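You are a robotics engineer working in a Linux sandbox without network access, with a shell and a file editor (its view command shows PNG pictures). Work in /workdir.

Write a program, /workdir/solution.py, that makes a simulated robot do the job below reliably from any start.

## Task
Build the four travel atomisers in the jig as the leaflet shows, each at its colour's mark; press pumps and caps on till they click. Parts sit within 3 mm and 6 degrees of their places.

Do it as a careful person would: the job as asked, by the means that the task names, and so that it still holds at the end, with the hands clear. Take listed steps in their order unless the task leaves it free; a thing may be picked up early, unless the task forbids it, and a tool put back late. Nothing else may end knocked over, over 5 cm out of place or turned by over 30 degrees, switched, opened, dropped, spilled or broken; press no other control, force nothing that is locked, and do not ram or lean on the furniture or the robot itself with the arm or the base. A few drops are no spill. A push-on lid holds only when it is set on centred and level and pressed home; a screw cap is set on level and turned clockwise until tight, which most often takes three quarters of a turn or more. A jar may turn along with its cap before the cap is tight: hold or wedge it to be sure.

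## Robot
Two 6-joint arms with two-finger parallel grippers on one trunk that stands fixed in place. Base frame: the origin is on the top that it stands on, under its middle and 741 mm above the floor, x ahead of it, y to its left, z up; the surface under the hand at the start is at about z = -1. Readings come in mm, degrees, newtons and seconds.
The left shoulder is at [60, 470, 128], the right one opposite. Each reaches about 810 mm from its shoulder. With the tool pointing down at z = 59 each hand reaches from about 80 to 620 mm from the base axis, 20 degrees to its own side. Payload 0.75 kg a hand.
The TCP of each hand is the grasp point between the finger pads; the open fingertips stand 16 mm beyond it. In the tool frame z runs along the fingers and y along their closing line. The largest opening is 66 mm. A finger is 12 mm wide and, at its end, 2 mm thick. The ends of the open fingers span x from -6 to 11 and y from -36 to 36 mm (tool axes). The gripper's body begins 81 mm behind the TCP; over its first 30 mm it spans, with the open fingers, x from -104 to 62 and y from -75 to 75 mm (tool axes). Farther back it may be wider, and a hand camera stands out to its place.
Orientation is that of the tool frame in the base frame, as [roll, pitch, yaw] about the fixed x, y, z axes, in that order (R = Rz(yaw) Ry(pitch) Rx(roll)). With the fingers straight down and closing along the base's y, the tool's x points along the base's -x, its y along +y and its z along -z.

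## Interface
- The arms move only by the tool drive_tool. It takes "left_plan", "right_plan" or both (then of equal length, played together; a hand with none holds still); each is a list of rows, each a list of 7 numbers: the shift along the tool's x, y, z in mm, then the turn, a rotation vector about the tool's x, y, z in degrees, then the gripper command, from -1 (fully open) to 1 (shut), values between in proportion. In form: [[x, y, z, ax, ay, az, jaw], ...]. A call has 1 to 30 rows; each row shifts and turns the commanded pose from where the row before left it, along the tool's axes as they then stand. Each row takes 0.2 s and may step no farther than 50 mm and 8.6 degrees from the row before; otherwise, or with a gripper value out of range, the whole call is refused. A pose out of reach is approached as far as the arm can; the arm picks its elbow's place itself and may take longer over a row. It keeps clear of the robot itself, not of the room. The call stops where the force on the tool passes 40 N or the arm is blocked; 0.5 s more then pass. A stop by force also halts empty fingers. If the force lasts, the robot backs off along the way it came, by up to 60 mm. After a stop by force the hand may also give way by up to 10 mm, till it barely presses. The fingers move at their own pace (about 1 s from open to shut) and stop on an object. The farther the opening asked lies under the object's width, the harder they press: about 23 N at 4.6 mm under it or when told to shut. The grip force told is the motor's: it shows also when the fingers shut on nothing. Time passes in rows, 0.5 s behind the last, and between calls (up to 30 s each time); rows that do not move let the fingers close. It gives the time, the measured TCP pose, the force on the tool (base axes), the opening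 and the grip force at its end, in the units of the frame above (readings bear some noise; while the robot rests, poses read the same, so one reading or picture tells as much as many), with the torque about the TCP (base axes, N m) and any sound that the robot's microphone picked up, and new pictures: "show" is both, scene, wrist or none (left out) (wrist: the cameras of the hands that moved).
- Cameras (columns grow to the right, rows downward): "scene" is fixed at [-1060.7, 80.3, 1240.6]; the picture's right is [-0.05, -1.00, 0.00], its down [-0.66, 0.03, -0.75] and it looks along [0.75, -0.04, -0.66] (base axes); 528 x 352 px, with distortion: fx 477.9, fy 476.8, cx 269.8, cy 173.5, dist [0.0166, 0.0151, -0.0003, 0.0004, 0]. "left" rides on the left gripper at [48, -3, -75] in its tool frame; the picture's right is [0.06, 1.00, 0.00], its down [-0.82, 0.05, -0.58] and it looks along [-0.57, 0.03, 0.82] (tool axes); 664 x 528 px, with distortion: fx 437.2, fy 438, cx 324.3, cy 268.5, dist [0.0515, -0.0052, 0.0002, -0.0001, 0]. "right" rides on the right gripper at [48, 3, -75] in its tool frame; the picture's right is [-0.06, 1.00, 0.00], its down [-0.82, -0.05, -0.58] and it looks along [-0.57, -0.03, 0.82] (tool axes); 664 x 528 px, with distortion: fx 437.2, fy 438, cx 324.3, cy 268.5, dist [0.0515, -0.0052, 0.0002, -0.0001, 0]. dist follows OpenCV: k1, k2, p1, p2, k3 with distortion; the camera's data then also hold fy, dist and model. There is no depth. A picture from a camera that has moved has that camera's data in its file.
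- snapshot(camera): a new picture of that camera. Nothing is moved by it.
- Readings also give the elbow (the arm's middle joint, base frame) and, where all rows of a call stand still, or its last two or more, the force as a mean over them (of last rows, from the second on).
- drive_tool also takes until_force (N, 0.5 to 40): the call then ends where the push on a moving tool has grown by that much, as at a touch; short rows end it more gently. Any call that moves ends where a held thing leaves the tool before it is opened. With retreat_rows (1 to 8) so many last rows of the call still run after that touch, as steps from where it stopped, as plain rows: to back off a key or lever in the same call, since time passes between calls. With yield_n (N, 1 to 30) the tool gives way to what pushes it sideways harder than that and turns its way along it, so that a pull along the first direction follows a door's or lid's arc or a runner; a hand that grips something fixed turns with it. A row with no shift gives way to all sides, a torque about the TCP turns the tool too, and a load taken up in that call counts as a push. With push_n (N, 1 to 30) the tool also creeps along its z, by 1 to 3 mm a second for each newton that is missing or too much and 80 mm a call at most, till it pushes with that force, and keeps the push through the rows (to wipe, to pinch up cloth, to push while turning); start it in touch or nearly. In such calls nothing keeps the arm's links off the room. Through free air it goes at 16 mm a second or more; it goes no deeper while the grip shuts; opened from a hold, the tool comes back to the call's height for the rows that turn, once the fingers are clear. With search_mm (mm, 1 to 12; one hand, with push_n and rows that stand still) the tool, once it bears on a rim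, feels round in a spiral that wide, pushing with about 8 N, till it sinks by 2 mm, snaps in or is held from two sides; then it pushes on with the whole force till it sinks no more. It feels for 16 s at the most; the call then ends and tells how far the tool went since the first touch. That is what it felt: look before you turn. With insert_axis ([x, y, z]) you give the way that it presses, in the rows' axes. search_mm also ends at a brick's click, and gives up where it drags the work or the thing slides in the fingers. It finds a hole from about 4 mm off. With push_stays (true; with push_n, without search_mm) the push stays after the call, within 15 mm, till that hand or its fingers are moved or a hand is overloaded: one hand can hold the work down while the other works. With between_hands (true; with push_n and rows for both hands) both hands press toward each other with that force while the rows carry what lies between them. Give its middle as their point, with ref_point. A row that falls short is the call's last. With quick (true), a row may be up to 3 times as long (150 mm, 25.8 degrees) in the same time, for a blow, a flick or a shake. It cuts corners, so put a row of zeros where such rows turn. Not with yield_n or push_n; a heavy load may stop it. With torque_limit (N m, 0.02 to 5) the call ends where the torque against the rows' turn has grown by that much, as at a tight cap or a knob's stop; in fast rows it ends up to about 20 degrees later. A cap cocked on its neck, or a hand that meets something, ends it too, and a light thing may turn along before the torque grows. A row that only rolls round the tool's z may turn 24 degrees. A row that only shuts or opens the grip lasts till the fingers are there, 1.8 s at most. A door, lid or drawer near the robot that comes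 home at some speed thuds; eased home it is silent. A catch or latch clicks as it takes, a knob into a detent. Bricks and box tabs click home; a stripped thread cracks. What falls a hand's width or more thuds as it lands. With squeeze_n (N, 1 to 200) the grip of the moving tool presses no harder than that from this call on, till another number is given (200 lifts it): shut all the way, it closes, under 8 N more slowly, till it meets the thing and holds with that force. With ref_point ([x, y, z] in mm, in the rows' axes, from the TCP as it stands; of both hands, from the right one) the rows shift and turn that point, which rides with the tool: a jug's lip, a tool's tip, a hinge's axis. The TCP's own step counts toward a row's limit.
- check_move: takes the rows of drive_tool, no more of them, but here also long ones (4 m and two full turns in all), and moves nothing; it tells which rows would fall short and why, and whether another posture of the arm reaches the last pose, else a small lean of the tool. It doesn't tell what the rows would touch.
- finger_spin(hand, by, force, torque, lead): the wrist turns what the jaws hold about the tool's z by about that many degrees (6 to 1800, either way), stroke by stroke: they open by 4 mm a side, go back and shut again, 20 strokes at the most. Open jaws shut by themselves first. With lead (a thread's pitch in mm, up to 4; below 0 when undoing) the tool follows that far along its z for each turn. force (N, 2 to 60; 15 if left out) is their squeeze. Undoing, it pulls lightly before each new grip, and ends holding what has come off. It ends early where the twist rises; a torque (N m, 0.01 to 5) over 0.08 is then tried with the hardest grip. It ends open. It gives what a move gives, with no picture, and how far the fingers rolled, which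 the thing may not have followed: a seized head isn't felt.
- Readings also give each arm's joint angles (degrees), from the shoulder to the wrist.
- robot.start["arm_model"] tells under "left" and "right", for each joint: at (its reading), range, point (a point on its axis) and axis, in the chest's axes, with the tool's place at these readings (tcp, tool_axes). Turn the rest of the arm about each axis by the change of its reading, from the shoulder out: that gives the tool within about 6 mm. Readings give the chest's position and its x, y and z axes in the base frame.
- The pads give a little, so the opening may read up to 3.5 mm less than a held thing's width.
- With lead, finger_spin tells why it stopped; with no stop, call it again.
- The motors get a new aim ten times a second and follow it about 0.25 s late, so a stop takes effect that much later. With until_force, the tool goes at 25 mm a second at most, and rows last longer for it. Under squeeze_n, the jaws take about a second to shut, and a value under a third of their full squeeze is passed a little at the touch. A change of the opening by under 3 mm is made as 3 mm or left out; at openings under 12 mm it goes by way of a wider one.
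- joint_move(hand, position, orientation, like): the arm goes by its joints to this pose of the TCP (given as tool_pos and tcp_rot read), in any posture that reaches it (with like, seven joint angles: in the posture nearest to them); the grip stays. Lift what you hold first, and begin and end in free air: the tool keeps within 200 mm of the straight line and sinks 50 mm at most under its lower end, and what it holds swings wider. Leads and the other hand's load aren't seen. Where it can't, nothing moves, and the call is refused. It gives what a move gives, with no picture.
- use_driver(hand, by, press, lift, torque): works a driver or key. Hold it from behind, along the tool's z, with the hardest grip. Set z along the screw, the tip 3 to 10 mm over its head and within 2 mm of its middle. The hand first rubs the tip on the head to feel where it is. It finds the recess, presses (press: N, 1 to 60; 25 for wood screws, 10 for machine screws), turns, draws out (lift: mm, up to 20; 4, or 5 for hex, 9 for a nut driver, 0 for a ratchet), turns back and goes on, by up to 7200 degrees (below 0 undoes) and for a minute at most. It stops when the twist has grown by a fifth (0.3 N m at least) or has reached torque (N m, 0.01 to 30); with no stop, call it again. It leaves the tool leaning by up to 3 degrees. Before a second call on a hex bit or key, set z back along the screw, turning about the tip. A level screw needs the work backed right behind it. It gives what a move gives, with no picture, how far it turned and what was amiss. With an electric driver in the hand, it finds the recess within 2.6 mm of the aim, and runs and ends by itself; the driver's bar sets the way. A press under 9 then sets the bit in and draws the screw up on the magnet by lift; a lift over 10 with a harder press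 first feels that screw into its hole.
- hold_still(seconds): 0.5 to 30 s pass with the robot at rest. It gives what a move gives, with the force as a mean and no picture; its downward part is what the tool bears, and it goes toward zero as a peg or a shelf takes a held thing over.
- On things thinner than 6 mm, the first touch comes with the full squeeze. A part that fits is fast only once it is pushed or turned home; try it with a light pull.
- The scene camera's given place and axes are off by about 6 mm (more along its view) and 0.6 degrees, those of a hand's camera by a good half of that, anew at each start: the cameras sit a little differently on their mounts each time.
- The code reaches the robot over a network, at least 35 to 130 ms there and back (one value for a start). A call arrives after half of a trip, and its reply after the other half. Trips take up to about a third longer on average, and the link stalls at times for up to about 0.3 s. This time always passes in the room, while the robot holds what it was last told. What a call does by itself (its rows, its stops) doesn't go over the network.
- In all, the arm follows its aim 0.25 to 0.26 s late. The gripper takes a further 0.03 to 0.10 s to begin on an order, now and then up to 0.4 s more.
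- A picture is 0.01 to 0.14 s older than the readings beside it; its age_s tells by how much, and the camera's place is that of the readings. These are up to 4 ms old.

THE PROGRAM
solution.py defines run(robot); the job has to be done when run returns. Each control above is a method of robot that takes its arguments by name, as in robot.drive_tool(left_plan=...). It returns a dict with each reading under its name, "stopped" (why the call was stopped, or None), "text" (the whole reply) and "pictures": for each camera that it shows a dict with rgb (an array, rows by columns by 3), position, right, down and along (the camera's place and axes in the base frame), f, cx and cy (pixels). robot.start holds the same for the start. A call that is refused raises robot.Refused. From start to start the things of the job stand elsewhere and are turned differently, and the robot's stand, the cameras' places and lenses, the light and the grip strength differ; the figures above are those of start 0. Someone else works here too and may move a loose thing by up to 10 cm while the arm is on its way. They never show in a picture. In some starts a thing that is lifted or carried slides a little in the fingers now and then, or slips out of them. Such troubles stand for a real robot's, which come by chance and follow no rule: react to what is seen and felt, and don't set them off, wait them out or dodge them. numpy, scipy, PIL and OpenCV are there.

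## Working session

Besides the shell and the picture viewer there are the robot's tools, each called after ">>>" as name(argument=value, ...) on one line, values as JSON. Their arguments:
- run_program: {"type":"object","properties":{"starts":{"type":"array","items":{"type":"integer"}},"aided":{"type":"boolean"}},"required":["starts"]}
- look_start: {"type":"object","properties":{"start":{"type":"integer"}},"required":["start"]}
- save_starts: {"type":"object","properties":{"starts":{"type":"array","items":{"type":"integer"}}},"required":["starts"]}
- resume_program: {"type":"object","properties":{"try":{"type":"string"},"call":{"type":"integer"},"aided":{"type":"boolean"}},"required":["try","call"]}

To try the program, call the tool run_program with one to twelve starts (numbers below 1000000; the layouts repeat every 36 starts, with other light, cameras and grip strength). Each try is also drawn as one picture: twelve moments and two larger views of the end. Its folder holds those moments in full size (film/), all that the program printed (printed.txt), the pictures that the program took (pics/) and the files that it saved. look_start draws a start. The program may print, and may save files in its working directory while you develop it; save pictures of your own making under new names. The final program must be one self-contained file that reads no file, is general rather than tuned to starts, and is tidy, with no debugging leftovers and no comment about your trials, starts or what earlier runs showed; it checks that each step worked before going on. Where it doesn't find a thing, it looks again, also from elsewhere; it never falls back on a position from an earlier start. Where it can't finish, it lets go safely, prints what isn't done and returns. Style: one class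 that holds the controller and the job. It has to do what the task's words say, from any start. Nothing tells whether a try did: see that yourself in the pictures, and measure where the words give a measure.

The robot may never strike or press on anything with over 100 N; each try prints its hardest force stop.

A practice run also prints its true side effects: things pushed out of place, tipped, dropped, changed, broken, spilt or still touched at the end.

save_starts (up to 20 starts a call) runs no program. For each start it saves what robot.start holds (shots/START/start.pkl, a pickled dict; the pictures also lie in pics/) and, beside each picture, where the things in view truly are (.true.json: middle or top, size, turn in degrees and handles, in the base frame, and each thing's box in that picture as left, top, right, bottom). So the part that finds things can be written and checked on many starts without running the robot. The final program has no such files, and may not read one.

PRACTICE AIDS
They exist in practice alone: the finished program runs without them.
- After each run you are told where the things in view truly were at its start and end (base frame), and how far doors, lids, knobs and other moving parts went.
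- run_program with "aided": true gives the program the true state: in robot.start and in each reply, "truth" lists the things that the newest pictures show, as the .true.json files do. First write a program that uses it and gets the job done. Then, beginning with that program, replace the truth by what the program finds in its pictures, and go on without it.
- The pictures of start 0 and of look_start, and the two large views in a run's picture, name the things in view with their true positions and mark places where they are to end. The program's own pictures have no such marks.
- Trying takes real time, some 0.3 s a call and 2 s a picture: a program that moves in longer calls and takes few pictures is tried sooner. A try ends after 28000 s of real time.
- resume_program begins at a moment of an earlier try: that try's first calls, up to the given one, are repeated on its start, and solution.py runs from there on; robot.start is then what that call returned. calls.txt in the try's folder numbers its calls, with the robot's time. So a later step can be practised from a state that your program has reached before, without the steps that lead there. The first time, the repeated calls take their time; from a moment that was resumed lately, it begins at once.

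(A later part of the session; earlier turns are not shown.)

```bash
cd /workdir; sed -n 920,1350p dev/job.py
```

```text
        return True

    def calibrate(self, afresh=False):
        """Fits the jig's place and the arms' joint offsets, give and camera mounts to all sightings."""
        usual = [0.6, 0.8, 0.8, 2, 2, 2, 0.01, 0.05, 0.1, 0.4, 0.4, 0.01, 2.5, 2.5, 3.5, 0.4, 0.4, 0.4]
        usual = np.array([1e3] * 4 + usual * 2)
        columns = {"left": np.arange(4, 22), "right": np.arange(22, 40)}

        def adopt(values):
            self.jig = shift(*values[:3]) @ turn(z=values[3])
            self.table = values[2] - JIG_HEIGHT
            self.errors = {hand: values[columns[hand]] for hand in SIDE}

        def misfit(seen):
            return seen.weight @ to_vector(inv(self.camera(seen.view) @ seen.seen) @ self.jig)

        values = np.concatenate([self.jig[:3, 3], [bearing(self.jig[:, 0])], self.errors["left"], self.errors["right"]])
        for _ in range(2):
            information, pull = np.diag(usual ** -2.0), values / usual ** 2
            for seen in self.jig_sightings:
                adopt(values)
                seen.misfit = misfit(seen)
                if seen.slope is None or afresh:
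                    seen.slope = np.zeros((6, len(values)))
                    for column in [0, 1, 2, 3, *columns[seen.view.hand]]:
                        adopt(values + 0.05 * (np.arange(len(values)) == column))
                        seen.slope[:, column] = (misfit(seen) - seen.misfit) / 0.05
            slopes = np.array([seen.slope for seen in self.jig_sightings])
            misfits = np.array([seen.misfit for seen in self.jig_sightings])
            trust = np.ones(len(slopes))
            for scale in (1000, 300, 100, 40, 40, 40):
                step = np.linalg.solve(information + np.einsum("n,nij,nik->jk", trust, slopes, slopes),
                                       pull + np.einsum("n,nij,ni->j", trust, slopes, misfits))
                trust = 1 / (1 + ((misfits - slopes @ step) ** 2).sum(1) / scale) ** 2
            values = values - step
        adopt(values)

    def measure_jig(self, view):
        """Adds a picture of the bare jig to the calibration; tells whether it showed the jig well."""
        self.views.append(view)
        if self.jig is None or not self.sight_jig(view, self.jig, 16):
            score, view.jig_guess = self.spot_jig(view)
            if score < 0.2 or not self.sight_jig(view, view.jig_guess, 10):
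                return False
        self.calibrate()
        return True

    def find_jig(self, hand):
        """Looks over the middle of the table until this hand's camera has measured the jig."""
        def broadside(vantage):
            return 2 * abs(forward(hand, vantage.joints)[0, 1]) + self.random.uniform(0, 0.3)

        for x, y in grid([240, 150, 340], [30, 170, -120]):
            point = [x, y, self.table] if self.jig is None else apply(self.jig, [0, 0, 6])
            for _ in range(3):
                view = self.look_at(point, 320, [hand], 190, broadside)
                if view is not None and self.measure_jig(view):
                    return
                if view is None or view.jig_guess is None:
                    break
                point = apply(view.jig_guess, [0, 0, 6])
        raise Setback("the jig is not found")

    def learn_arm(self, hand):
        """Views the jig from all round, which tells the errors of this arm's readings."""
        self.find_jig(hand)
        rolls = np.linspace(-150, 150, 10) * (-1 if self.joints(hand)[5] > 0 else 1)
        for number, roll in enumerate([*rolls, *rolls[::-1]]):
            wanted = np.array([25 * (-1) ** number, 75 + 30 * (-1) ** (number // 2), roll])
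            view = self.look_at(apply(self.jig, [0, 20 * self.random.normal(), 6]), 210, [hand], 110,
                                lambda vantage: norm((vantage.joints[3:] - wanted) / [30, 30, 20]))
            if view is not None:
                self.measure_jig(view)
            if number >= 9 and sum(seen.view.hand == hand for seen in self.jig_sightings) > 10:
                break
        self.calibrate(afresh=True)

    # ------------------------------------------------------ finding things

    def pixels_of(self, view, points):
        """The pixels of points in the base frame, and which of them the picture shows."""
        pixels = self.project(view, apply(inv(self.camera(view)), points))
        return pixels, sample(view.free, pixels) == 255

    def mosaic(self, views, images, height):
        """The mean of the pictures' values over a level plane; what lies in that plane stays sharp."""
        cells = grid(MAP_X, MAP_Y, [self.table + height]).reshape(len(MAP_X), -1, 3)
        total, count = 0.0, 0.15
        for view, image in zip(views, images):
            pixels, shown = self.pixels_of(view, cells)
            weight = shown * unit(self.camera(view)[:3, 3] - cells)[..., 2] ** 2
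            total, count = total + weight * sample(image, pixels), count + weight
        return (total / count).astype(np.float32)

    def best_place(self, stencil, yaws, allowed):
        """The pose on the table at which a stencil of (mosaic, points, weight) scores most: (score, pose)."""
        best = -np.inf, None
        for yaw in yaws:
            scores = np.where(allowed, 0.0, -9).reshape(len(MAP_X), -1)
            for mosaic, points, weight in stencil:
                kernel = np.zeros((121, 121), np.float32)
                cells = np.round(apply(turn(z=yaw), points)[:, :2] / MAP_CELL).astype(int) + 60
                np.add.at(kernel, tuple(cells.T), weight / len(points))
                scores = scores + cv2.filter2D(mosaic, -1, kernel, borderType=cv2.BORDER_CONSTANT)
            if scores.max() > best[0]:
                row, column = np.unravel_index(scores.argmax(), scores.shape)
                best = scores.max(), shift(MAP_X[row], MAP_Y[column], self.table) @ turn(z=yaw)
        return best

    def clearest(self, views, points, count, screens=()):
        """The pictures that show these points best, the very best last."""
        merits = []
        for view in views:
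            eye, shown = self.camera(view)[:3, 3], self.pixels_of(view, points)[1]
            for solid in screens if shown.any() else ():
                shown &= ~hidden_by(solid, eye, points, -1)
            merits.append((shown.mean() > 0.25) * shown.mean() ** 2 / norm(points.mean(0) - eye))
        return [views[index] for index in np.argsort(merits)[-count:] if merits[index] > 0]

    def confirm_fixture(self, name, pose, views, least):
        """Keeps a fixture's pose if at least this share of its outline agrees with the pictures."""
        views = self.clearest(views, apply(pose, SHAPES[name].points), 4)
        guesses = [pose @ shift(along) for along in (0, -16, 16) if views]
        pose, agreement = max((self.fit(SHAPES[name], guess, views, guess, [9, 9, 0, 0, 0, 4]) for guess in guesses),
                              key=lambda fit: fit[1], default=(pose, 0.0))
        if agreement > least:
            self.fixtures[name] = pose
        return agreement > least

    def find_leaflet(self, views):
        """Seeks the row of dark drawings between blank paper low on the leaning board."""
        def lightness():
            for view in views:
                yield np.clip(np.log((view.rgb.max(2) + 5.0) / (view.light + 5)), -0.6, 0.1).astype(np.float32)

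        stencil = []
        for rise, span, weight in [(22, (-200, 200), 0.6), (57, (-190, 85), -1), (108, (-200, -60), 0.6)]:
            points = apply(LEAFLET_LEAN, grid([0], np.linspace(*span, 40), [rise]))
            stencil.append((self.mosaic(views, lightness(), points[0, 2]), points, weight))
        score, pose = self.best_place(stencil, np.arange(-48, 49, 3), grid(MAP_X, MAP_Y)[:, 0] > self.jig[0, 3] + 40)
        if score > 0.33:
            self.confirm_fixture("leaflet", pose, views, 0.3)

    def find_rack(self, name, views):
        """Seeks a wooden block of the rack's size."""
        half = SHAPES[name].solids[0].half
        wood = self.mosaic(views, (self.colour_mask(view, "gold", 0.24) for view in views), 2 * half[2] - 1)
        cells = grid(MAP_X, MAP_Y, [self.table + 20])
        allowed = (cells[:, 0] > 40) & (cells[:, 0] < 600) & (np.abs(cells[:, 1]) < 520)
        for other, pose in self.fixtures.items():
            allowed &= distance_to(placed(SHAPES[other].solids, pose), cells) > 20
        stencil = [(wood, rectangle(0, 0, 0, half + margin, 4)[0], weight) for margin, weight in [(-6, 1), (7, -1)]]
        for _ in range(3):
            score, pose = self.best_place(stencil, np.arange(0, 180, 4), allowed)
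            if score < 0.3 or self.confirm_fixture(name, pose, views, 0.45):
                return
            allowed &= norm(cells[:, :2] - pose[:2, 3], axis=1) > 25

    def resting(self, kind, x, y, yaw=None):
        """The pose of a part with its middle over this place: upright, or lying with its top toward the yaw."""
        shape = SHAPES[kind]
        if yaw is None:
            return shift(x, y, self.table)
        return shift(x, y, self.table + shape.radius) @ turn(z=yaw) @ turn(y=90) @ shift(z=-shape.length / 2)

    def blob_poses(self, view, part):
        """Poses of the part that would explain the patches of its colour: (mismatch in mm, pose)."""
        low, high, radius = SHAPES[part.kind].sections[BUILD[part.kind].body]
        body = np.vstack([radius * ring(16) + [0, 0, height] for height in (low, high)])
        directions, eye = ring(16)[:, :2], self.camera(view)[:3, 3]
        for saturation in (0.3, 0.66) if part.colour == "gold" else (0.26,):
            mask = ((self.colour_mask(view, part.colour, saturation) > 0.5) & (view.free > 0)).astype(np.uint8)
            if part.colour == "black":
                corners = apply(self.jig, grid(*[[-half - 1, half + 1] for half in JIG_HALF]) + [JIG_X, 0, -10])
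                cv2.fillConvexPoly(mask, cv2.convexHull(np.clip(self.pixels_of(view, corners)[0], -9999, 9999).astype(np.int32)), 0)
            mask = cv2.morphologyEx(cv2.medianBlur(mask, 5), cv2.MORPH_CLOSE, np.ones((7, 7)))
            for contour in cv2.findContours(mask, cv2.RETR_EXTERNAL, cv2.CHAIN_APPROX_SIMPLE)[0]:
                if cv2.contourArea(contour) < 0.5 * radius * (high - low):
                    continue
                extent = (contour[:, 0] @ directions.T).max(0)
                centre = extent @ directions / 8
                options = []
                for yaw in [None, *range(0, 180, 10)]:
                    pose = self.resting(part.kind, 0, 0, yaw)
                    middle = apply(pose, body.mean(0))
                    place = self.on_plane(view, centre, middle[2])
                    pose = shift(*(place - middle)) @ pose
                    scale = norm(place - eye) / view.focal[0]
                    if not 0.6 * radius < extent.mean() * scale < high - low:
                        break
                    gap = (self.pixels_of(view, apply(pose, body))[0] @ directions.T).max(0) - extent
                    options.append((np.sqrt(gap.var() + 0.4 * gap.mean() ** 2) * scale, pose))
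                if len(options) > 1:
                    yield from options[:part.kind != "pump"]
                    yield min(options[1:], key=lambda option: option[0])

    def hollowness(self, view, part, pose, screens):
        """Above zero where the picture shows the part's open or closed end as the pose has it, else below."""
        shape, eye = SHAPES[part.kind], self.camera(view)[:3, 3]
        for height, outward, rim in [(0, -1, 11.4), (shape.length, 1, 11.4 if part.kind == "cap" else 9.7)]:
            facing = outward * unit(eye - apply(pose, [0, 0, height])) @ pose[:3, 2]
            points = apply(pose, np.array([(rim - inset) * ring(24) for inset in (0, 2.9, 6.4)]) + [0, 0, height])
            pixels, shown = self.pixels_of(view, points)
            if facing > 0.35 and shown.all() and not any(hidden_by(solid, eye, points[0]).any() for solid in screens):
                light = np.log(np.median(sample(view.rgb, pixels), -1) + 4.0)
                darkening = np.median(light[0] - light[1:].min(0))
                is_open = (outward > 0) != (part.kind == "cap")
                weight = min(1, 400 * facing / norm(eye - points[0, 0]))
                return (weight if is_open else -weight) * np.clip((darkening - 0.36) / 0.18, -1, 1)
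        return 0.0

    def settle_on(self, part, pose, views, doubt):
        """Fits a part that rests near this pose to one hand's best pictures of it: (pose, agreement)."""
        shape, screens = SHAPES[part.kind], self.obstacles([part], guesses=False)
        middle, sway = middle_of(part, pose), 8 * (part.kind == "pump" and lying(pose))
        screens = [solid for solid in screens if distance_to([solid], middle[None])[0] < 200]
        views = self.clearest(views, apply(pose, shape.points[::5]), 3, screens)
        if not views:
            return pose, 0.0
        views = [view for view in views if view.hand == views[-1].hand]
        return self.fit(shape, pose, views, shift(*middle), [doubt, doubt, 2, sway, sway, 12 * lying(pose)], screens)

    def colour_share(self, part, pose, views, screens):
        """How much of the part's body has its colour, over all the pictures that should show it."""
        low, high, radius = SHAPES[part.kind].sections[BUILD[part.kind].body]
        across = np.linspace(-0.46, 0.46, 3) * radius
        points = apply(pose, grid(across, across, np.linspace(low + 4, high - 4, 5)))
        shares = [0.0]
        for view in self.clearest(views, points, 8, screens):
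            pixels, shown = self.pixels_of(view, points)
            for solid in screens:
                shown &= ~hidden_by(solid, self.camera(view)[:3, 3], points)
            if shown.any():
                shares += [coloured(view, sample(view.rgb, pixels[None, shown]), part.colour, 0.2).mean()] * 8
        return np.mean(shares)

    def fit_patch(self, kind, pose, centre, views):
        """The best fit of a part of this kind that stands or lies as the pose does, with its body at the centre."""
        if not lying(pose):
            return self.settle_on(Record(kind=kind), pose, views, 5)
        low, high, _ = SHAPES[kind].sections[BUILD[kind].body]
        guesses = [self.resting(kind, *centre[:2], bearing(pose[:3, 2]) + yaw) @ shift(z=(SHAPES[kind].length - low - high) / 2)
                   for yaw in range(0, 360, 15 if kind == "pump" else 180)]
        return max((self.settle_on(Record(kind=kind), guess, views, 5) for guess in guesses), key=lambda fit: fit[1])

    def find_coloured(self, part, views):
        """Seeks a part on the table by its colour and its outline."""
        (low, high, radius), solids = SHAPES[part.kind].sections[BUILD[part.kind].body], self.obstacles([part], guesses=False)
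        guesses = [(*each, self.camera(view)[:3, 3]) for view in views for each in self.blob_poses(view, part)]
        tried, best = [], 0.45
        for mismatch, pose, eye in sorted(guesses, key=lambda guess: guess[0]):
            centre = apply(pose, [[0, 0, (low + high) / 2]])
            if (mismatch > 3 or len(tried) > 5 or any(norm(centre - other) < 7 for other in tried)
                    or not on_table(centre[0]) or distance_to(solids, centre)[0] < 0.6 * radius
                    or any(hidden_by(solid, eye, centre)[0] for solid in solids)
                    or self.colour_share(part, pose, views, solids) < 0.55):
                continue
            tried.append(centre)
            fits = {kind: self.fit_patch(kind, pose, centre[0], views)
                    for kind in KINDS if TINTS.get(kind) == TINTS.get(part.kind)}
            pose, agreement = fits[part.kind]
            usual = lying(pose) != (part.kind == "shell")
            merit = agreement - 0.1 * (not usual) - 2 * max(0, max(fit[1] for fit in fits.values()) - agreement - 0.1 * usual)
            if merit > best:
                best, part.pose, part.depth, part.sure = merit, pose, 0, part.kind in TINTS

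    def know_ends(self, part, views):
        """Settles which end of a shell or cap is the open one, if the pictures tell."""
        screens = self.obstacles([part], guesses=False)
        evidence = 1 if part.kind in TINTS else sum(self.hollowness(view, part, part.pose, screens) for view in views)
        if evidence < -0.5:
            part.pose = part.pose @ shift(z=SHAPES[part.kind].length) @ turn(x=180)
        part.sure = part.sure or abs(evidence) > 0.5
        return evidence > -0.5

    def put(self, part, place):
        """Notes where a part is; None for a place that isn't known."""
        part.pose, part.depth, part.slot = (place.pose, place.depth, place.slot) if place else (None, 0, None)
        self.stacks = [[other for other in stack if other is not part] for stack in self.stacks]
        part.done = False
        if place and place.hole is not None:
            self.stacks[place.hole].append(part)

    def study(self, views):
        """Seeks all that is still missing in these pictures."""
        if "leaflet" not in self.fixtures:
            self.find_leaflet(views)
        for kind in ("pump", "vial"):
            rack = kind + " rack"
            if rack not in self.fixtures:
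                self.find_rack(rack, views)
                for part in self.parts:
                    if rack in self.fixtures and part.kind == kind and part.slot is not None:
                        self.put(part, self.slot(kind, part.slot))
        for part in self.loose():
            if part.pose is None and part.slot is None:
                self.find_coloured(part, views)

    def missing(self):
        return len(self.fixtures) < 3 or any(part.pose is None for part in self.loose())

    def sweep(self, places, distance):
        """Pictures from above of these places on the table."""
        views = [self.look_at([x, y, self.table], distance, ["left" if y > 0 else "right"], 0.55 * distance,
                              lambda vantage: 1 + vantage.sight[2]) for x, y in places]
        return [view for view in views if view is not None]

    def survey(self):
        """Maps the table: the leaflet, the racks and all the parts."""
        half = np.array([(110, 60), (50, 190), (100, 320), (260, 480), (440, 480), (300, 280), (480, 250), (470, 70), (280, 70)])
        for spread in (0, 45, 70):
            for hand in (self.active or "left", OTHER[self.active or "left"]):
                self.views += self.sweep(half * [1, -SIDE[hand]] + self.random.uniform(-spread, spread, half.shape), 360)
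            self.study(self.views)
            self.views = self.views[-18:]
            if not self.missing():
                break
        self.views = []

    def side_views(self, point):
        """Two slanting pictures of a point from different sides."""
        views = []

        def cost(vantage):
            return 4 * abs(vantage.sight[2] + 0.65) + sum(
                2 * max(0, vantage.sight @ unit(point - self.camera(view)[:3, 3]) - 0.6) for view in views)

        for _ in range(2):
            view = self.look_at(point, 200, [views[0].hand] if views else SIDE, 100, cost)
            views += [view] if view else []
        return views

    def spot_at(self, part, place):
        """Looks whether the part is in this place or has lodged above it."""
        views = self.side_views(apply(place.pose, [0, 0, SHAPES[part.kind].length]))
        fits = [self.settle_on(part, shift(z=up) @ place.pose, views, 3) for up in range(0, int(place.depth) + 3, 4)]
        part.pose = max(fits, key=lambda fit: fit[1])[0]
        if not self.recognise(part, views, 2):
            part.pose = None
            return False
        up = part.pose[2, 3] - place.pose[2, 3]
        self.put(part, place if up < 3 else place_at(part.pose, place.depth - up))
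        return True

    def search(self, part, near):
        """Looks for a part that is not where it was: in the seats and slots there, round about, then all over."""
        part.misses += 1
        if part.slot is not None and part.misses < 3:
            self.fixtures.pop(part.kind + " rack", None)
            part.pose = None
        else:
            self.put(part, None)
            for place in self.openings(part.kind):
                if norm(place.pose[:2, 3] - near[:2]) < 20 and self.spot_at(part, place):
                    return
        views = []
        for place in near[:2] + np.vstack([[0, 0], 90 * ring(4)[:, :2], 200 * ring(7)[:, :2]]):
            if on_table(place):
                views += self.sweep([place], 280)
                if len(views) > 1:
                    self.study(views[-4:])
            if not self.missing():
                return
        self.survey()

    def inspect(self, part):
        """Looks into the end of a lying part until it is known which way round it lies."""
        for _ in range(3):
            if part.pose is None or part.sure or not lying(part.pose):
                return
            middle = middle_of(part, part.pose)
            view = self.look_at(middle, 200, lowest=90, cost=lambda vantage: self.random.uniform(0, 0.3)
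                                + 8 * max(0, 0.65 - abs(vantage.sight @ part.pose[:3, 2])))
            if view is not None and self.recognise(part, [view], 7):
                self.know_ends(part, [view])
            elif view is not None:
                self.search(part, middle)

    def recognise(self, part, views, doubt):
        """Corrects a part's pose by these pictures; tells whether it is still there."""
        pose, agreement = self.settle_on(part, part.pose, views, doubt)
        there = agreement > BUILD[part.kind].match and (
            part.kind in TINTS or self.colour_share(part, pose, views[-1:], []) > 0.4)
        if there:
            part.pose = pose
        return there

    # ------------------------------------------------------------ planning

    def strain(self, joints):
        """A cost for postures that are stretched, twisted or near a joint's end."""
        room = np.minimum(joints - JOINT_LOW, JOINT_HIGH - joints)
        return (max(0, 68 - joints[2]) / 14) ** 2 + (joints[3] / 70) ** 2 + (joints[5] / 250) ** 2 + max(0, 1 - room.min() / 6)

    def best_hold(self, part, place, hand, lean, held, solids):
        """The easiest turn of the hand round a part that it holds so at this place; None where there is no room."""
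        flat, options, best = lying(place.pose), [], None
        outward = bearing(place.pose[:3, :3].T @ ([0, 0, -lean] if flat else place.pose[:3, 3] - shoulder(hand)))
        for spin in range(-20, 21, 10) if flat else range(-180, 180, 15):
            tool = place.pose @ turn(z=outward + spin) @ inv(held)
            postures = [self.joints_for(hand, tool)]
            if tool[2, 2] < -0.45 and within_limits(postures[0]):
                postures += [self.joints_for(hand, shift(z=up) @ tool @ shift(z=-back))
                             for up, back in [(0, 25), (0, 55), (20, 0), (place.depth + 25, 0)]]
                if all(within_limits(joints) for joints in postures):
                    options.append((max(map(self.strain, postures)) + flat * (spin / 12) ** 2, tool, postures))
        for cost, tool, postures in sorted(options, key=lambda option: option[0]):
            if best and cost >= best.cost:
                break
            room = min(self.clearance(hand, postures, solids, BUILD[part.kind].width + SPREAD).min(),
                       (apply(tool, HAND_BODY[:, :3])[:, 2] - HAND_BODY[:, 3]).min() - self.table - 6)
            cost += (max(0, 13 - room) / 6) ** 2 + 3 * max(0, 3 - room)
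            if room > -2 and not (best and cost >= best.cost):
                best = Record(hand=hand, lean=lean, tool=tool, held=held, cost=cost, place=place, room=room)
        return best

    def surroundings(self, part, place):
        return self.obstacles([part, *place.hosts]) + [box(shift(z=self.table - 58), (2000, 2000, 50))]

    def grips(self, part, place, leans=LEANS):
        """The best hold on a part at a place, for each hand and each lean of the fingers from its axis."""
        solids, holds = self.surroundings(part, place), {}
        tilt = slant(place.pose)
        for hand, lean in product(SIDE, leans):
            held = inv(shift(z=BUILD[part.kind].grip) @ turn(y=-lean) @ DOWN @ shift(*-PINCH))
            hold = abs(abs(lean) - tilt) < 57 and self.best_hold(part, place, hand, lean, held, solids)
            if hold:
                hold.cost += ((abs(lean) - tilt if tilt > 45 else lean - 10) / 45) ** 2
                hold.cost += 0.4 * (part.kind in RACK_FLOOR and lean > 25) + self.random.uniform(0, 0.5 * part.misses)
                holds[hand, lean] = hold
        return holds
```

```bash
cd /workdir; sed -n 1350,1780p dev/job.py
```

```text
        return holds

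    def seat(self, kind, hole):
        """The place of a part in a hole of the jig, before it is pressed home."""
        build, hosts = BUILD[kind], list(self.stacks[hole])
        pose = self.jig @ shift(0, HOLE_Y[hole], build.seat + build.proud - HOLE_DEPTH)
        if hosts:
            pose[:2, 3] += np.clip(0.35 * (hosts[-1].pose[:2, 3] - pose[:2, 3]), -0.6, 0.6)
        return place_at(pose, build.depth - build.proud, hosts, hole=hole)

    def slot(self, kind, slot):
        """The place of a vial or pump in its rack."""
        rack = kind + " rack"
        return place_at(self.fixtures[rack] @ shift(slot, 0, RACK_FLOOR[kind]),
                        SHAPES[rack].length - RACK_FLOOR[kind], slot=slot)

    def openings(self, kind):
        """The seats in the jig and the slots in a rack that are free for a part of this kind."""
        taken = [part.slot for part in self.parts if part.kind == kind]
        return ([self.seat(kind, hole) for hole, stack in enumerate(self.stacks) if len(stack) == KINDS.index(kind)]
                + [self.slot(kind, slot) for slot in RACK_SLOTS if kind + " rack" in self.fixtures and slot not in taken])

    def stations(self, part, lie):
        """Places where the part may be put down, upright or also lying, to be taken anew."""
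        cells = grid(np.arange(110, 440, 15), np.arange(-420, 421, 15), [self.table + 12])
        room = distance_to(self.obstacles([part]), cells)
        merit = np.minimum(room, 90) - 0.12 * norm(cells - self.jig[:3, 3], axis=1) + self.random.uniform(0, 8, len(cells))
        merit[(room < 16 + SHAPES[part.kind].length / 2) | (norm(cells[:, :2] * [1, 0.6], axis=1) < 170)] = -np.inf
        places = self.openings(part.kind) if part.kind in RACK_FLOOR else []
        for _ in range(6):
            if merit.max() > -np.inf:
                x, y, _ = cells[merit.argmax()]
                merit[norm(cells[:, :2] - [x, y], axis=1) < 100] = -np.inf
                inward = bearing(shoulder("left" if y > 0 else "right")[:2] - [x, y])
                yaws = ([] if part.kind in RACK_FLOOR else [None]) + ([inward - 70, inward, inward + 70] if lie else [])
                places += [place_at(self.resting(part.kind, x, y, yaw)) for yaw in yaws]
        return places

    def plan(self, part, goal):
        """The first move, as the holds to take and to leave it, on the easiest way to bring a part to the goal."""
        hosts = [other for stack in self.stacks for other in stack if norm((other.pose - part.pose)[:2, 3]) < 10]
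        first = self.grips(part, place_at(part.pose, part.depth, hosts))
        last = self.grips(part, goal, [lean for lean in LEANS if -20 < lean < 35 or part.kind in RACK_FLOOR])

        def link(here, there):
            return min(((here[key].cost + there[key].cost + 2.5, here[key], there[key]) for key in here if key in there),
                       key=lambda move: move[0], default=(np.inf, None, None))

        ways = [link(first, last)]
        if ways[0][0] > 5.5:
            stops = [self.grips(part, place) for place in self.stations(part, part.pose[2, 2] < 0.7)]
            onward = [link(stop, last)[0] for stop in stops]
            for _ in range(2):
                onward = [min(rest, *(link(stop, other)[0] + then for other, then in zip(stops, onward)))
                          for stop, rest in zip(stops, onward)]
            ways += [(link(first, stop)[0] + rest, *link(first, stop)[1:]) for stop, rest in zip(stops, onward)]
        cost, take, leave = min(ways, key=lambda way: way[0])
        if cost == np.inf:
            raise Setback("no free hold brings the %s to its place" % part.kind)
        return take, leave

    # ------------------------------------------------------------ handling

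    def holding(self, hand, kind):
        return -4.5 < self.opening(hand) - BUILD[kind].width < 2

    def tube_end(self, view, held):
        """The pixel at which the dip tube of a held pump ends; None where that doesn't show."""
        seen_from = inv(self.mount(view.hand)) @ held
        root, foot = self.project(view, apply(seen_from, [[0, 0, 34], [0, 0, 0]]))
        collar, along = self.project(view, apply(seen_from, 9 * ring(24) + [0, 0, 54])), unit(foot - root)
        steps = np.arange(160) + max(0, ((collar - root) @ along).max() + 5)
        line = root + steps[:, None, None] * along + np.outer([-1.5, -0.5, 0.5, 1.5], [along[1], -along[0]])
        line = line[np.cumprod(sample(view.free, line).min(1) == 255) > 0]
        if len(line) < 20:
            return None
        strip = cv2.blur(sample(view.rgb.astype(np.float32), line), (2, 3))
        change = np.sqrt(((strip[4:] - strip[:-4]) ** 2).mean((1, 2)))
        first = np.argmax(change > 6.5)
        return line[first + change[first:first + 7].argmax() + 2].mean(0) if 0 < first < len(change) - 5 else None

    def follow_tube(self, view, held, agreement):
        """Corrects the swing of a held pump by the end of its dip tube."""
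        end, collar = self.tube_end(view, held), shift(*apply(held, [0, 0, 60]))
        if end is None:
            return held
        guesses = np.array([collar @ turn(y=swing) @ inv(collar) @ held for swing in np.arange(-20, 20, 0.2)])
        ends = self.project(view, apply(inv(self.mount(view.hand)), (guesses @ [0, 0, -0.5, 1])[:, :3]))
        guess = guesses[norm(ends - end, axis=1).argmin()]
        sight = guess[:3, 3] - self.mount(view.hand)[:3, 3]
        pivot = shift(*guess[:3, 3]) @ turn(y=bearing(sight[[2, 0]]))
        fit = self.fit(SHAPES["pump"], guess, [view], pivot, [0, 1, 3, 1, 3, 1], held=True)
        return fit[0] if fit[1] > agreement - 0.05 else held

    def fit_in_hand(self, view, load, screens):
        """The likeliest pose of a part in the fingers, where it may have swung or slid, and its agreement."""
        shape, pivot = SHAPES[load.part.kind], shift(*PINCH)

        def merit(fit):
            change = to_vector(inv(pivot) @ fit[0] @ inv(load.held) @ pivot)
            return fit[1] - min(0.1, 0.005 * norm(change[3:]) + 0.007 * norm(change[:3]))

        best = near = self.fit(shape, load.held, [view], pivot, [1.5, 2.5, 1.5, 1.5, 2, 1.5], screens, True)
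        for swing, slide in sorted(grid(np.arange(-35, 36, 7), [0, -5, 5, -10]), key=norm):
            if merit(best) > BUILD[load.part.kind].clear and norm([swing, slide]) > 6:
                break
            guess = pivot @ turn(y=swing) @ inv(pivot) @ near[0] @ shift(z=slide)
            best = max(best, self.fit(shape, guess, [view], pivot, [3.5, 1, 3.5, 1, 4, 1], screens, True), key=merit)
        return max(best, self.fit(shape, best[0], [view], pivot, [1, 1, 2, 1, 2, 1], screens, True), key=lambda fit: fit[1])

    def look_in_hand(self, hand, hosts=()):
        """Measures how the part sits in the fingers; the hosts are the parts that it has entered."""
        load, view = self.load[hand], self.look(hand)
        screens = [solid for host in hosts for solid in placed(SHAPES[host.kind].solids, inv(self.tool(hand)) @ host.pose)]
        held, agreement = self.fit_in_hand(view, load, screens)
        if agreement > BUILD[load.part.kind].match:
            load.held = self.follow_tube(view, held, agreement) if load.part.kind == "pump" and not hosts else held

    def pick(self, part, hold):
        """Takes the part; tells whether it was still there as planned."""
        hand, build = hold.hand, BUILD[part.kind]
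        grasp = inv(part.pose) @ hold.tool
        self.jaw[hand] = build.width + SPREAD
        self.travel(hand, self.joints_for(hand, hold.tool @ shift(z=-55)))
        views = []
        for doubt, back, up in [(8, 22, 0), (3, 0, 4)]:
            views.append(self.look(hand))
            if not self.recognise(part, views, doubt):
                self.glide(hand, shift(z=20) @ hold.tool @ shift(z=-55), 20)
                self.search(part, middle_of(part, part.pose))
                return False
            if not self.know_ends(part, views):
                self.glide(hand, hold.tool @ shift(z=-55), 20)
                return False
            self.glide(hand, shift(z=up) @ part.pose @ grasp @ shift(z=-back), 7)
        goal = apply(part.pose @ grasp, PINCH)
        self.align(hand, PINCH, goal, 1.0)
        self.sink(hand, PINCH, goal[2])
        self.set_jaws(hand, 0)
        if not self.holding(hand, part.kind):
            self.let_go(hand, build.width + SPREAD)
            part.misses += 1
            return False
        miss = to_vector(inv(self.tool(hand) @ shift(*PINCH)) @ part.pose @ grasp @ shift(*PINCH))
        held = shift(*PINCH) @ to_pose(miss * [1, 0, 1, 0, 1, 0]) @ shift(*-PINCH) @ hold.held
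        lifted = shift(z=part.depth + 25) @ self.tool(hand)
        self.load[hand] = Record(part=part, held=held, lean=hold.lean)
        self.put(part, None)
        self.glide(hand, lifted, 7)
        self.look_in_hand(hand)
        self.heard = ""
        return True

    def let_go(self, hand, opening):
        self.load[hand] = None
        self.drive_joints(hand, [self.neutral(hand, self.joints(hand))])
        self.set_jaws(hand, opening)
        self.glide(hand, shift(z=3) @ self.tool(hand) @ shift(z=-50))

    def carry_to(self, hand, pose, step=7.0):
        self.glide(hand, pose @ inv(self.load[hand].held), step)

    def carried(self, hand):
        return self.tool(hand) @ self.load[hand].held

    def set_down(self, hand, target):
        """Lowers the part until the table bears it."""
        self.carry_to(hand, shift(z=7) @ target)
        self.sink(hand, self.load[hand].held[:3, 3], target[2, 3], 16)
        return True

    def enter_leaning(self, hand, mouth):
        """Dips the shell's low edge into its hole and draws it against the wall till it sinks in."""
        foot, solids = self.load[hand].held[:3, 3], self.obstacles()
        starts = {side: mouth @ shift(1.5, 1.8 * side, 6) @ turn(x=10 * side) for side in (-1, 1)}

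        def room(side):
            joints = self.joints_for(hand, starts[side] @ inv(self.load[hand].held))
            return min(15, self.clearance(hand, [joints], solids, 26)[0]) - 3 * self.strain(joints)

        side = max(starts, key=room)
        self.carry_to(hand, starts[side], 5)
        self.align(hand, foot, apply(mouth, [0, 1.8 * side, 0]), 0.8)
        self.sink(hand, foot, mouth[2, 3] + 2, 4)
        for pull in (2.2, 3.5):
            joints = self.joints(hand)
            step = self.joint_step(hand, foot, apply(mouth, [0, -pull * side, -3.5]))[0]
            self.drive_joints(hand, [self.lead(hand, joints, joints + step)])
            if self.sink(hand, foot, mouth[2, 3] + 2, 9.5) < 3.5:
                return True
        return False

    def enter_straight(self, hand, mouth, height, deep, scatter, hosts=()):
        """Centres a point on the part's axis over the mouth and lowers it by so much; where it meets the rim,
        lifts it, sees whether it has moved in the fingers and tries beside that spot.

        The soft arm slides outward on what it touches, so the aim lies a little toward the shoulder.
        """
        aim = mouth[:3, 3] + 0.9 * unit((shoulder(hand) - mouth[:3, 3]) * [1, 1, 0])
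        self.carry_to(hand, mouth @ shift(z=3.5 - height), 5)
        offsets = scatter * ring(4)[[0, 2, 1, 3]] @ turn(z=self.random.uniform(0, 360))[:3, :3]
        for offset in [np.zeros(3), np.zeros(3), *offsets]:
            point = apply(self.load[hand].held, [0, 0, height])
            self.rise(hand, point, mouth[2, 3] + 1.5)
            self.align(hand, point, aim + offset, 0.7)
            if self.sink(hand, point, mouth[2, 3], deep) < deep - 2.7:
                return True
            self.rise(hand, point, mouth[2, 3] + 2.5)
            self.look_in_hand(hand, hosts)
            if slant(self.carried(hand)) > 5:
                break
        return False

    def insert(self, hand, place, target):
        """Lowers the part into or on to its seat; tells whether it has got there."""
        load, mouth = self.load[hand], target @ shift(z=place.depth)
        if load.part.kind == "cap":
            return (self.enter_straight(hand, target @ shift(z=23.5), 0, 7, 2.0)
                    and self.enter_straight(hand, target @ shift(z=5.5), 0, 6, 1.2))
        if load.part.kind == "shell":
            if not self.enter_leaning(hand, mouth):
                return False
            self.carry_to(hand, target @ shift(z=6), 2)
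        else:
            if not self.enter_straight(hand, mouth, 0, 7, 2.2):
                return False
            inside = min(25, place.depth - 6)
            self.carry_to(hand, mouth @ shift(z=-inside), 5)
            self.look_in_hand(hand, place.hosts)
            if norm(apply(self.carried(hand), [0, 0, inside])[:2] - mouth[:2, 3]) > 5.5:
                return False
            if load.part.kind == "pump" and place.hosts:
                return self.enter_straight(hand, mouth, 54, 5.5, 1.2, place.hosts)
            self.carry_to(hand, target @ shift(z=6), 5)
        return self.sink(hand, load.held[:3, 3], target[2, 3] + 2) < (6 if load.part.kind == "shell" else 12)

    def place(self, hand, places):
        """Puts the held part in the handiest of these places and makes sure that it is there."""
        load = self.load[hand]
        part = load.part
        for attempt in range(6):
            holds = [self.best_hold(part, place, hand, load.lean, load.held, self.surroundings(part, place))
                     for place in places]
            if not any(holds):
                raise Setback("the %s has turned in the fingers" % part.kind)
            hold = min(filter(None, holds), key=lambda hold: hold.cost + 6 * lying(hold.place.pose))
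            place, target = hold.place, hold.tool @ hold.held
            hover = shift(z=place.depth + 22) @ target
            self.travel(hand, self.joints_for(hand, hover @ inv(load.held)))
            self.look_in_hand(hand)
            if slant(inv(hold.held) @ load.held) > 6:
                continue
            aim = shift(*self.random.normal(size=2) * 0.3 * attempt) @ target
            if self.insert(hand, place, aim) if place.depth else self.set_down(hand, target):
                break
            self.glide(hand, shift(z=hover[2, 3] - self.carried(hand)[2, 3]) @ self.tool(hand), 7)
        else:
            raise Setback("the %s does not go in" % part.kind)
        if not place.depth:
            place = place_at(shift(*(self.carried(hand) - target)[:3, 3]) @ target)
        self.let_go(hand, BUILD[part.kind].width + SPREAD)
        self.put(part, place)
        if not self.recognise(part, [self.look(hand)], 2 if place.depth else 6):
            self.search(part, middle_of(part, part.pose))

    def press(self, part, hole):
        """Presses a pump or cap with the level fingertips until it clicks; tells whether it did."""
        build, tip = BUILD[part.kind], np.array([PAD_X, 0, FINGERTIP])
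        top = apply(part.pose, [0, 0, SHAPES[part.kind].length])
        top[2] = self.jig[2, 3] - HOLE_DEPTH + build.seat + build.proud + SHAPES[part.kind].length
        solids, options, opening = self.obstacles(self.stacks[hole]), [], 0.75 * build.width - 4
        for hand in SIDE:
            for spin, lean in grid(np.arange(-90, 91, 30), [0, 5, 10, 20]):
                tool = shift(*top) @ turn(z=bearing(top - shoulder(hand)) + spin) @ turn(y=-lean) @ DOWN @ shift(*-tip)
                joints = self.joints_for(hand, shift(z=10) @ tool)
                if within_limits(joints):
                    room = self.clearance(hand, [joints], solids, opening)[0]
                    cost = self.strain(joints) + lean - joints[2] / 60 + (max(0, 20 - room) / 5) ** 2
                    options.append((cost + 0.3 * (hand != self.active), hand, tool))
        _, hand, tool = min(options, key=lambda option: option[0])
        self.jaw[hand] = opening
        self.travel(hand, self.joints_for(hand, shift(z=25) @ tool))
        self.glide(hand, shift(z=5) @ tool, 6)
        self.align(hand, tip, top, 0.7)
        self.sink(hand, tip, top[2])
        joints, touch = self.joints(hand), apply(self.tool(hand), tip)
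        give = -np.degrees(self.slopes(hand, joints, tip)[2]) / 1000 / STIFFNESS
        command = self.lead(hand, joints, joints + [0, 0.2, 0, 0, 0, 0])
        for force in (6, 11, 16, 20, 24, 27, 30, 33, 36, 39):
            if "snap" in self.heard or not self.drive_joints(hand, [command + force * give], rest=1):
                break
            now = apply(self.tool(hand), tip)
            if norm(now - top) > 9:
                break
            command += 0.8 * self.joint_step(hand, tip, np.append(touch[:2], now[2]))[0]
        self.drive_joints(hand, [self.neutral(hand, joints)])
        self.glide(hand, shift(z=30) @ tool)
        return "snap" in self.heard

    # ------------------------------------------------------------- the job

    def move(self, part, goal):
        """Brings the part to the goal, or one step nearer to it."""
        self.inspect(part)
        if part.pose is None:
            raise Setback("a %s is not found" % part.kind)
        take, leave = self.plan(part, goal)
        if self.pick(part, take):
            self.place(take.hand, [leave.place])

    def fill(self, kind, hole):
        """Brings a part of this kind to its seat in a hole and presses it home where that is needed."""
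        def seated(part):
            return any(part is other for other in self.stacks[hole])

        def handiness(part):
            return not seated(part), np.inf if part.pose is None else abs(part.pose[1, 3]) + 30 * part.misses

        for _ in range(8):
            part = min((part for part in self.parts if part.kind == kind and not part.done
                        and part.colour == TINTS.get(kind, self.marks[hole])), key=handiness)
            if not seated(part):
                self.move(part, self.seat(kind, hole))
            elif not BUILD[kind].proud or "snap" in self.heard or any(self.press(part, hole) for _ in range(3)):
                part.done = True
                part.pose[2, 3] = self.jig[2, 3] - HOLE_DEPTH + BUILD[kind].seat
                return
            else:
                self.put(part, place_at(part.pose, part.depth))
        raise Setback("a %s does not get to its seat" % kind)

    def prepare(self):
        for hand in SIDE:
            self.synchronise(hand)
            self.park(hand)
        for hand in SIDE:
            self.learn_arm(hand)
        self.survey()

    def waiting(self, kind):
        """The holes whose next part is of this kind, the farthest from the supply first."""
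        holes = [hole for hole, stack in enumerate(self.stacks) if sum(part.done for part in stack) == KINDS.index(kind)]
        supply = self.fixtures.get(kind + " rack", shift(*shoulder("left" if kind == "shell" else "right")))
        return sorted(holes, key=lambda hole: -norm(apply(self.jig, [0, HOLE_Y[hole], 0]) - supply[:3, 3]))

    def recover(self):
        """Empties the hands after a setback: puts down what they hold and finds what has slipped out."""
        for hand, _ in product(SIDE, range(4)):
            if self.load[hand]:
                part, lost_at = self.load[hand].part, self.carried(hand)
                try:
                    if self.holding(hand, part.kind):
                        part.misses += 1
                        self.place(hand, self.stations(part, True))
                    else:
                        self.let_go(hand, BUILD[part.kind].width + SPREAD)
                        self.search(part, middle_of(part, lost_at))
                except Setback as setback:
                    print("Setback:", setback)

    def build(self):
        for kind in KINDS:
            for _ in range(3):
                for hole in self.waiting(kind):
                    try:
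                        self.fill(kind, hole)
                    except Setback as setback:
                        print("Setback:", setback)
                        self.recover()

    def review(self):
        """Looks at the top part of each stack; tells whether all of them are still in their seats."""
        intact = True
        for hole, stack in enumerate(list(self.stacks)):
            if stack and stack[-1].done:
                part, seat = stack[-1], place_at(stack[-1].pose, stack[-1].depth, hole=hole)
                if not self.recognise(part, self.side_views(middle_of(part, part.pose)), 3):
                    self.search(part, seat.pose[:3, 3])
                    if part.pose is None or norm((part.pose - seat.pose)[:3, 3]) < 4:
                        self.put(part, seat)
                        part.done = True
                    intact &= part.done
        return intact

    def withdraw(self):
        """Lets go of what the hands still hold, low over the table, and brings them clear of the work."""
        for hand in sorted(SIDE, key=lambda hand: hand != self.active):
            try:
                if self.load[hand]:
                    self.abandon(hand)
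                self.park(hand)
            except (Setback, self.robot.Refused) as setback:
                print("Setback:", setback)
                self.let_go(hand, self.opening(hand) + SPREAD)

    def abandon(self, hand):
        """Lowers a part that no place will take on to a free spot of the table, as it is held."""
        part, pose = self.load[hand].part, self.carried(hand)
        bottom = apply(pose, np.vstack([SHAPES[part.kind].points, np.zeros(3)]))[:, 2].min()
        for place in self.stations(part, True):
            move = shift(*(middle_of(part, place.pose) - middle_of(part, pose))[:2], self.table - bottom)
            above = self.joints_for(hand, shift(z=25) @ move @ self.tool(hand))
            if not place.depth and within_limits(above):
                self.travel(hand, above)
                self.set_down(hand, move @ pose)
                break
        self.let_go(hand, BUILD[part.kind].width + SPREAD)

    def report(self):
        for hole, stack in enumerate(self.stacks):
            lacking = KINDS[sum(part.done for part in stack):]
            name = self.marks[hole] if self.marks else "number %d" % (hole + 1)
            print("Atomiser %s: %s" % (name, "not done, it lacks: " + ", ".join(lacking) if lacking else "built"))

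    def run(self):
        try:
            self.prepare()
            for _ in range(2):
                self.build()
                if self.review():
                    break
        except (Setback, self.robot.Refused) as setback:
            print("Setback:", setback)
        self.withdraw()
        self.report()


def run(robot):
    AtomiserBuilder(robot).run()
```

```bash
cd /workdir; dev/lg 032_start1 1250 1759 170 | head -150
```

```text
1251 !! ['right hand out of reach, approached as far as the arm can: row 1 (row 1: joint 5 at its end (1 is at the shoulder); short by 22.0 mm and 7.0 degrees)']
1253 !! ['right hand out of reach, approached as far as the arm can: row 1 (row 1: joint 5 at its end (1 is at the shoulder); short by 21.0 mm and 7.0 degrees)']
1255 !! ['right hand out of reach, approached as far as the arm can: row 1 (row 1: joint 5 at its end (1 is at the shoulder); short by 19.0 mm and 7.0 degrees)']
1340 align n24 1297.8 sink n84 176.2 
1344 !! ["right hand out of reach, approached as far as the arm can: row 1 (row 1: the arm would meet the robot's body; short by 10.0 mm and 0.0 degrees)"]
1345 PLAN gold cap right -130 cost 8.8 1.4 room 3 14 to None [107.2 -227.1] 90 [52 -1 161 -99 41 155] [96 12 129 -28 68 -26]
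1351 see v262 gold cap True 0.82 [-0.6 -0.7 0.6] [313.6 -367.8 17.3]/180 T[320, -368, 18]/180
1353 see v263 gold cap True 0.78 [1. -0.3 -0.5] [314.6 -368. 16.8]/180 T[320, -368, 18]/180
1355 !! ['stopped in row 3 (right hand): the force on the tool passed its limit at 45 N (the readings are from after the stop); the commanded pose is now the measured one
1357 !! ['right hand out of reach, approached as far as the arm can: row 12 (row 12: joint 5 at its end (1 is at the shoulder); short by 6.0 mm and 1.0 degrees)']
1359 !! ['right hand out of reach, approached as far as the arm can: row 1 (row 1: joint 5 at its end (1 is at the shoulder); short by 18.0 mm and 7.0 degrees)']
1361 !! ['right hand out of reach, approached as far as the arm can: row 1 (row 1: joint 5 at its end (1 is at the shoulder); short by 19.0 mm and 7.0 degrees)']
1363 !! ['right hand out of reach, approached as far as the arm can: row 1 (row 1: joint 5 at its end (1 is at the shoulder); short by 20.0 mm and 7.0 degrees)']
1365 !! ['right hand out of reach, approached as far as the arm can: row 1 (row 1: joint 5 at its end (1 is at the shoulder); short by 19.0 mm and 7.0 degrees)']
1367 !! ['right hand out of reach, approached as far as the arm can: row 1 (row 1: joint 5 at its end (1 is at the shoulder); short by 21.0 mm and 7.0 degrees)']
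1369 !! ['right hand out of reach, approached as far as the arm can: row 1 (row 1: joint 5 at its end (1 is at the shoulder); short by 22.0 mm and 7.0 degrees)']
1371 !! ['right hand out of reach, approached as far as the arm can: row 1 (row 1: joint 5 at its end (1 is at the shoulder); short by 22.0 mm and 7.0 degrees)']
1373 !! ['right hand out of reach, approached as far as the arm can: row 1 (row 1: joint 5 at its end (1 is at the shoulder); short by 20.0 mm and 7.0 degrees)']
1375 !! ['right hand out of reach, approached as far as the arm can: row 1 (row 1: joint 5 at its end (1 is at the shoulder); short by 19.0 mm and 8.0 degrees)']
1377 !! ['right hand out of reach, approached as far as the arm can: row 1 (row 1: joint 5 at its end (1 is at the shoulder); short by 22.0 mm and 7.0 degrees)']
1448 align n24 1234.8 sink n70 183.4 
1452 !! ["right hand out of reach, approached as far as the arm can: row 1 (row 1: the arm would meet the robot's body; short by 7.0 mm and 0.0 degrees)"]
1453 PLAN gold cap right -130 cost 9.0 2.3 room 3 14 to None [219.9 -265.5] 90 [51 -1 161 -99 41 155] [69 13 127 -28 69 -27]
1459 see v264 gold cap True 0.83 [-0.9 -0.9 0.5] [313.7 -368.9 17.3]/180 T[320, -369, 18]/180
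1461 see v265 gold cap True 0.79 [1.3 -0.5 -0.6] [315. -369.4 16.8]/180 T[320, -369, 18]/180
1463 !! ['stopped in row 3 (right hand): the force on the tool passed its limit at 53 N (the readings are from after the stop); the commanded pose is now the measured one
1465 !! ['stopped in row 3 (right hand): the force on the tool passed its limit at 61 N (the readings are from after the stop); the commanded pose is now the measured one
1470 !! ['right hand out of reach, approached as far as the arm can: row 2 (row 2: joint 5 at its end (1 is at the shoulder); short by 11.0 mm and 4.0 degrees)']
1472 !! ['right hand out of reach, approached as far as the arm can: row 1 (row 1: joint 5 at its end (1 is at the shoulder); short by 20.0 mm and 7.0 degrees)']
1474 !! ['right hand out of reach, approached as far as the arm can: row 1 (row 1: joint 5 at its end (1 is at the shoulder); short by 21.0 mm and 8.0 degrees)']
1476 !! ['right hand out of reach, approached as far as the arm can: row 1 (row 1: joint 5 at its end (1 is at the shoulder); short by 20.0 mm and 8.0 degrees)']
1478 !! ['right hand out of reach, approached as far as the arm can: row 1 (row 1: joint 5 at its end (1 is at the shoulder); short by 21.0 mm and 8.0 degrees)']
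1480 !! ['right hand out of reach, approached as far as the arm can: row 1 (row 1: joint 5 at its end (1 is at the shoulder); short by 21.0 mm and 8.0 degrees)']
1482 !! ['right hand out of reach, approached as far as the arm can: row 1 (row 1: joint 5 at its end (1 is at the shoulder); short by 21.0 mm and 8.0 degrees)']
1577 align n21 857.4 sink n94 155.6 
1581 !! ["right hand out of reach, approached as far as the arm can: row 1 (row 1: the arm would meet the robot's body; short by 4.0 mm and 0.0 degrees)"]
1582 PLAN gold cap right -130 cost 9.2 2.6 room 2 11 to None [137.9 -181.1] 90 [51 -1 161 -99 41 155] [93 16 123 -35 67 -18]
1588 see v266 gold cap True 0.84 [0.6 0.1 0.1] [315.5 -369.2 16.9]/180 
1590 see v267 gold cap True 0.78 [-1.1 0.1 -0.] [314.5 -369.1 16.8]/180 
1592 !! ['stopped in row 3 (right hand): the force on the tool passed its limit at 55 N (the readings are from after the stop); the commanded pose is now the measured one
1594 !! ['stopped in row 3 (right hand): the force on the tool passed its limit at 56 N (the readings are from after the stop); the commanded pose is now the measured one
1598 !! ['right hand out of reach, approached as far as the arm can: row 1 (row 1: joint 5 at its end (1 is at the shoulder); short by 6.0 mm and 2.0 degrees)']
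1600 !! ['right hand out of reach, approached as far as the arm can: row 1 (row 1: joint 5 at its end (1 is at the shoulder); short by 19.0 mm and 8.0 degrees)']
1602 !! ['right hand out of reach, approached as far as the arm can: row 1 (row 1: joint 5 at its end (1 is at the shoulder); short by 20.0 mm and 8.0 degrees)']
1604 !! ['right hand out of reach, approached as far as the arm can: row 1 (row 1: joint 5 at its end (1 is at the shoulder); short by 21.0 mm and 8.0 degrees)']
1606 !! ['right hand out of reach, approached as far as the arm can: row 1 (row 1: joint 5 at its end (1 is at the shoulder); short by 22.0 mm and 8.0 degrees)']
1608 !! ['right hand out of reach, approached as far as the arm can: row 1 (row 1: joint 5 at its end (1 is at the shoulder); short by 22.0 mm and 8.0 degrees)']
1610 !! ['right hand out of reach, approached as far as the arm can: row 1 (row 1: joint 5 at its end (1 is at the shoulder); short by 22.0 mm and 8.0 degrees)']
1612 !! ['right hand out of reach, approached as far as the arm can: row 1 (row 1: joint 5 at its end (1 is at the shoulder); short by 20.0 mm and 8.0 degrees)']
1719 align n22 941.1 sink n106 146.0 
1723 !! ["right hand out of reach, approached as far as the arm can: row 1 (row 1: the arm would meet the robot's body; short by 4.0 mm and 0.0 degrees)"]
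1724 PLAN gold cap right -130 cost 10.3 3.2 room 2 9 to None [414.6 40.6] 90 [51 -1 161 -99 41 155] [50 43 73 33 26 150]
1729 see v268 gold cap True 0.84 [1.2 -0.4 0.2] [315.6 -369.5 17.1]/180 
1731 see v269 gold cap True 0.78 [-0.9 0.1 -0.3] [314.7 -369.4 16.8]/180 
1733 !! ['stopped in row 3 (right hand): the force on the tool passed its limit at 42 N (the readings are from after the stop); the commanded pose is now the measured one
1735 !! ['stopped in row 1 (right hand): the force on the tool passed its limit at 52 N (the readings are from after the stop); the commanded pose is now the measured one
1737 !! ['stopped in row 3 (right hand): the force on the tool passed its limit at 63 N (the readings are from after the stop); the commanded pose is now the measured one
1739 !! ['stopped in row 3 (right hand): the force on the tool passed its limit at 59 N (the readings are from after the stop); the commanded pose is now the measured one
1741 !! ['stopped in row 3 (right hand): the force on the tool passed its limit at 54 N (the readings are from after the stop); the commanded pose is now the measured one
1743 !! ['stopped in row 2 (right hand): the force on the tool passed its limit at 59 N (the readings are from after the stop); the commanded pose is now the measured one
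1750 align n18 3.3 sink n0 -2.1 
1752 !! ['right hand out of reach, approached as far as the arm can: row 4 (row 4: joint 6 at its end (1 is at the shoulder); short by 9.0 mm and 0.0 degrees)']
1754 hand v270 0.70 [1.8 -1. -1.4 -1. 5.5] 25.1 [303.2 -374. 26.3]/157 T[314, -378, 32]/158
1754 SETBACK the cap has turned in the fingers
1754 DUMP setback1754 cpu 116
1754 PRINT Setback: the cap has turned in the fingers
1754 PRINT Setback: the cap has turned in the fingers
1754 PRINT Setback: the cap has turned in the fingers
1754 PRINT Setback: the cap has turned in the fingers
1754 PRINT Setback: the cap has turned in the fingers
1754 SETBACK a cap is not found
1754 DUMP setback1754 cpu 116
1754 PRINT Setback: a cap is not found
1754 PRINT Setback: the cap has turned in the fingers
1754 PRINT Setback: the cap has turned in the fingers
1754 PRINT Setback: the cap has turned in the fingers
1754 PRINT Setback: the cap has turned in the fingers
1754 REVIEW
1755 !! ['right hand out of reach, approached as far as the arm can: row 2 (row 2: joint 6 at its end (1 is at the shoulder); short by 12.0 mm and 1.0 degrees)']
1756 PRINT Setback: the cap has slipped out of the fingers
1756 CHECK abandon
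1757 !! ['right hand out of reach, approached as far as the arm can: row 2 (row 2: joint 6 at its end (1 is at the shoulder); short by 14.0 mm and 1.0 degrees)']
1758 PRINT Setback: the cap has slipped out of the fingers
1759 CRASH nd]] * 3)
1759 END [2, 3, 4, 4]
```

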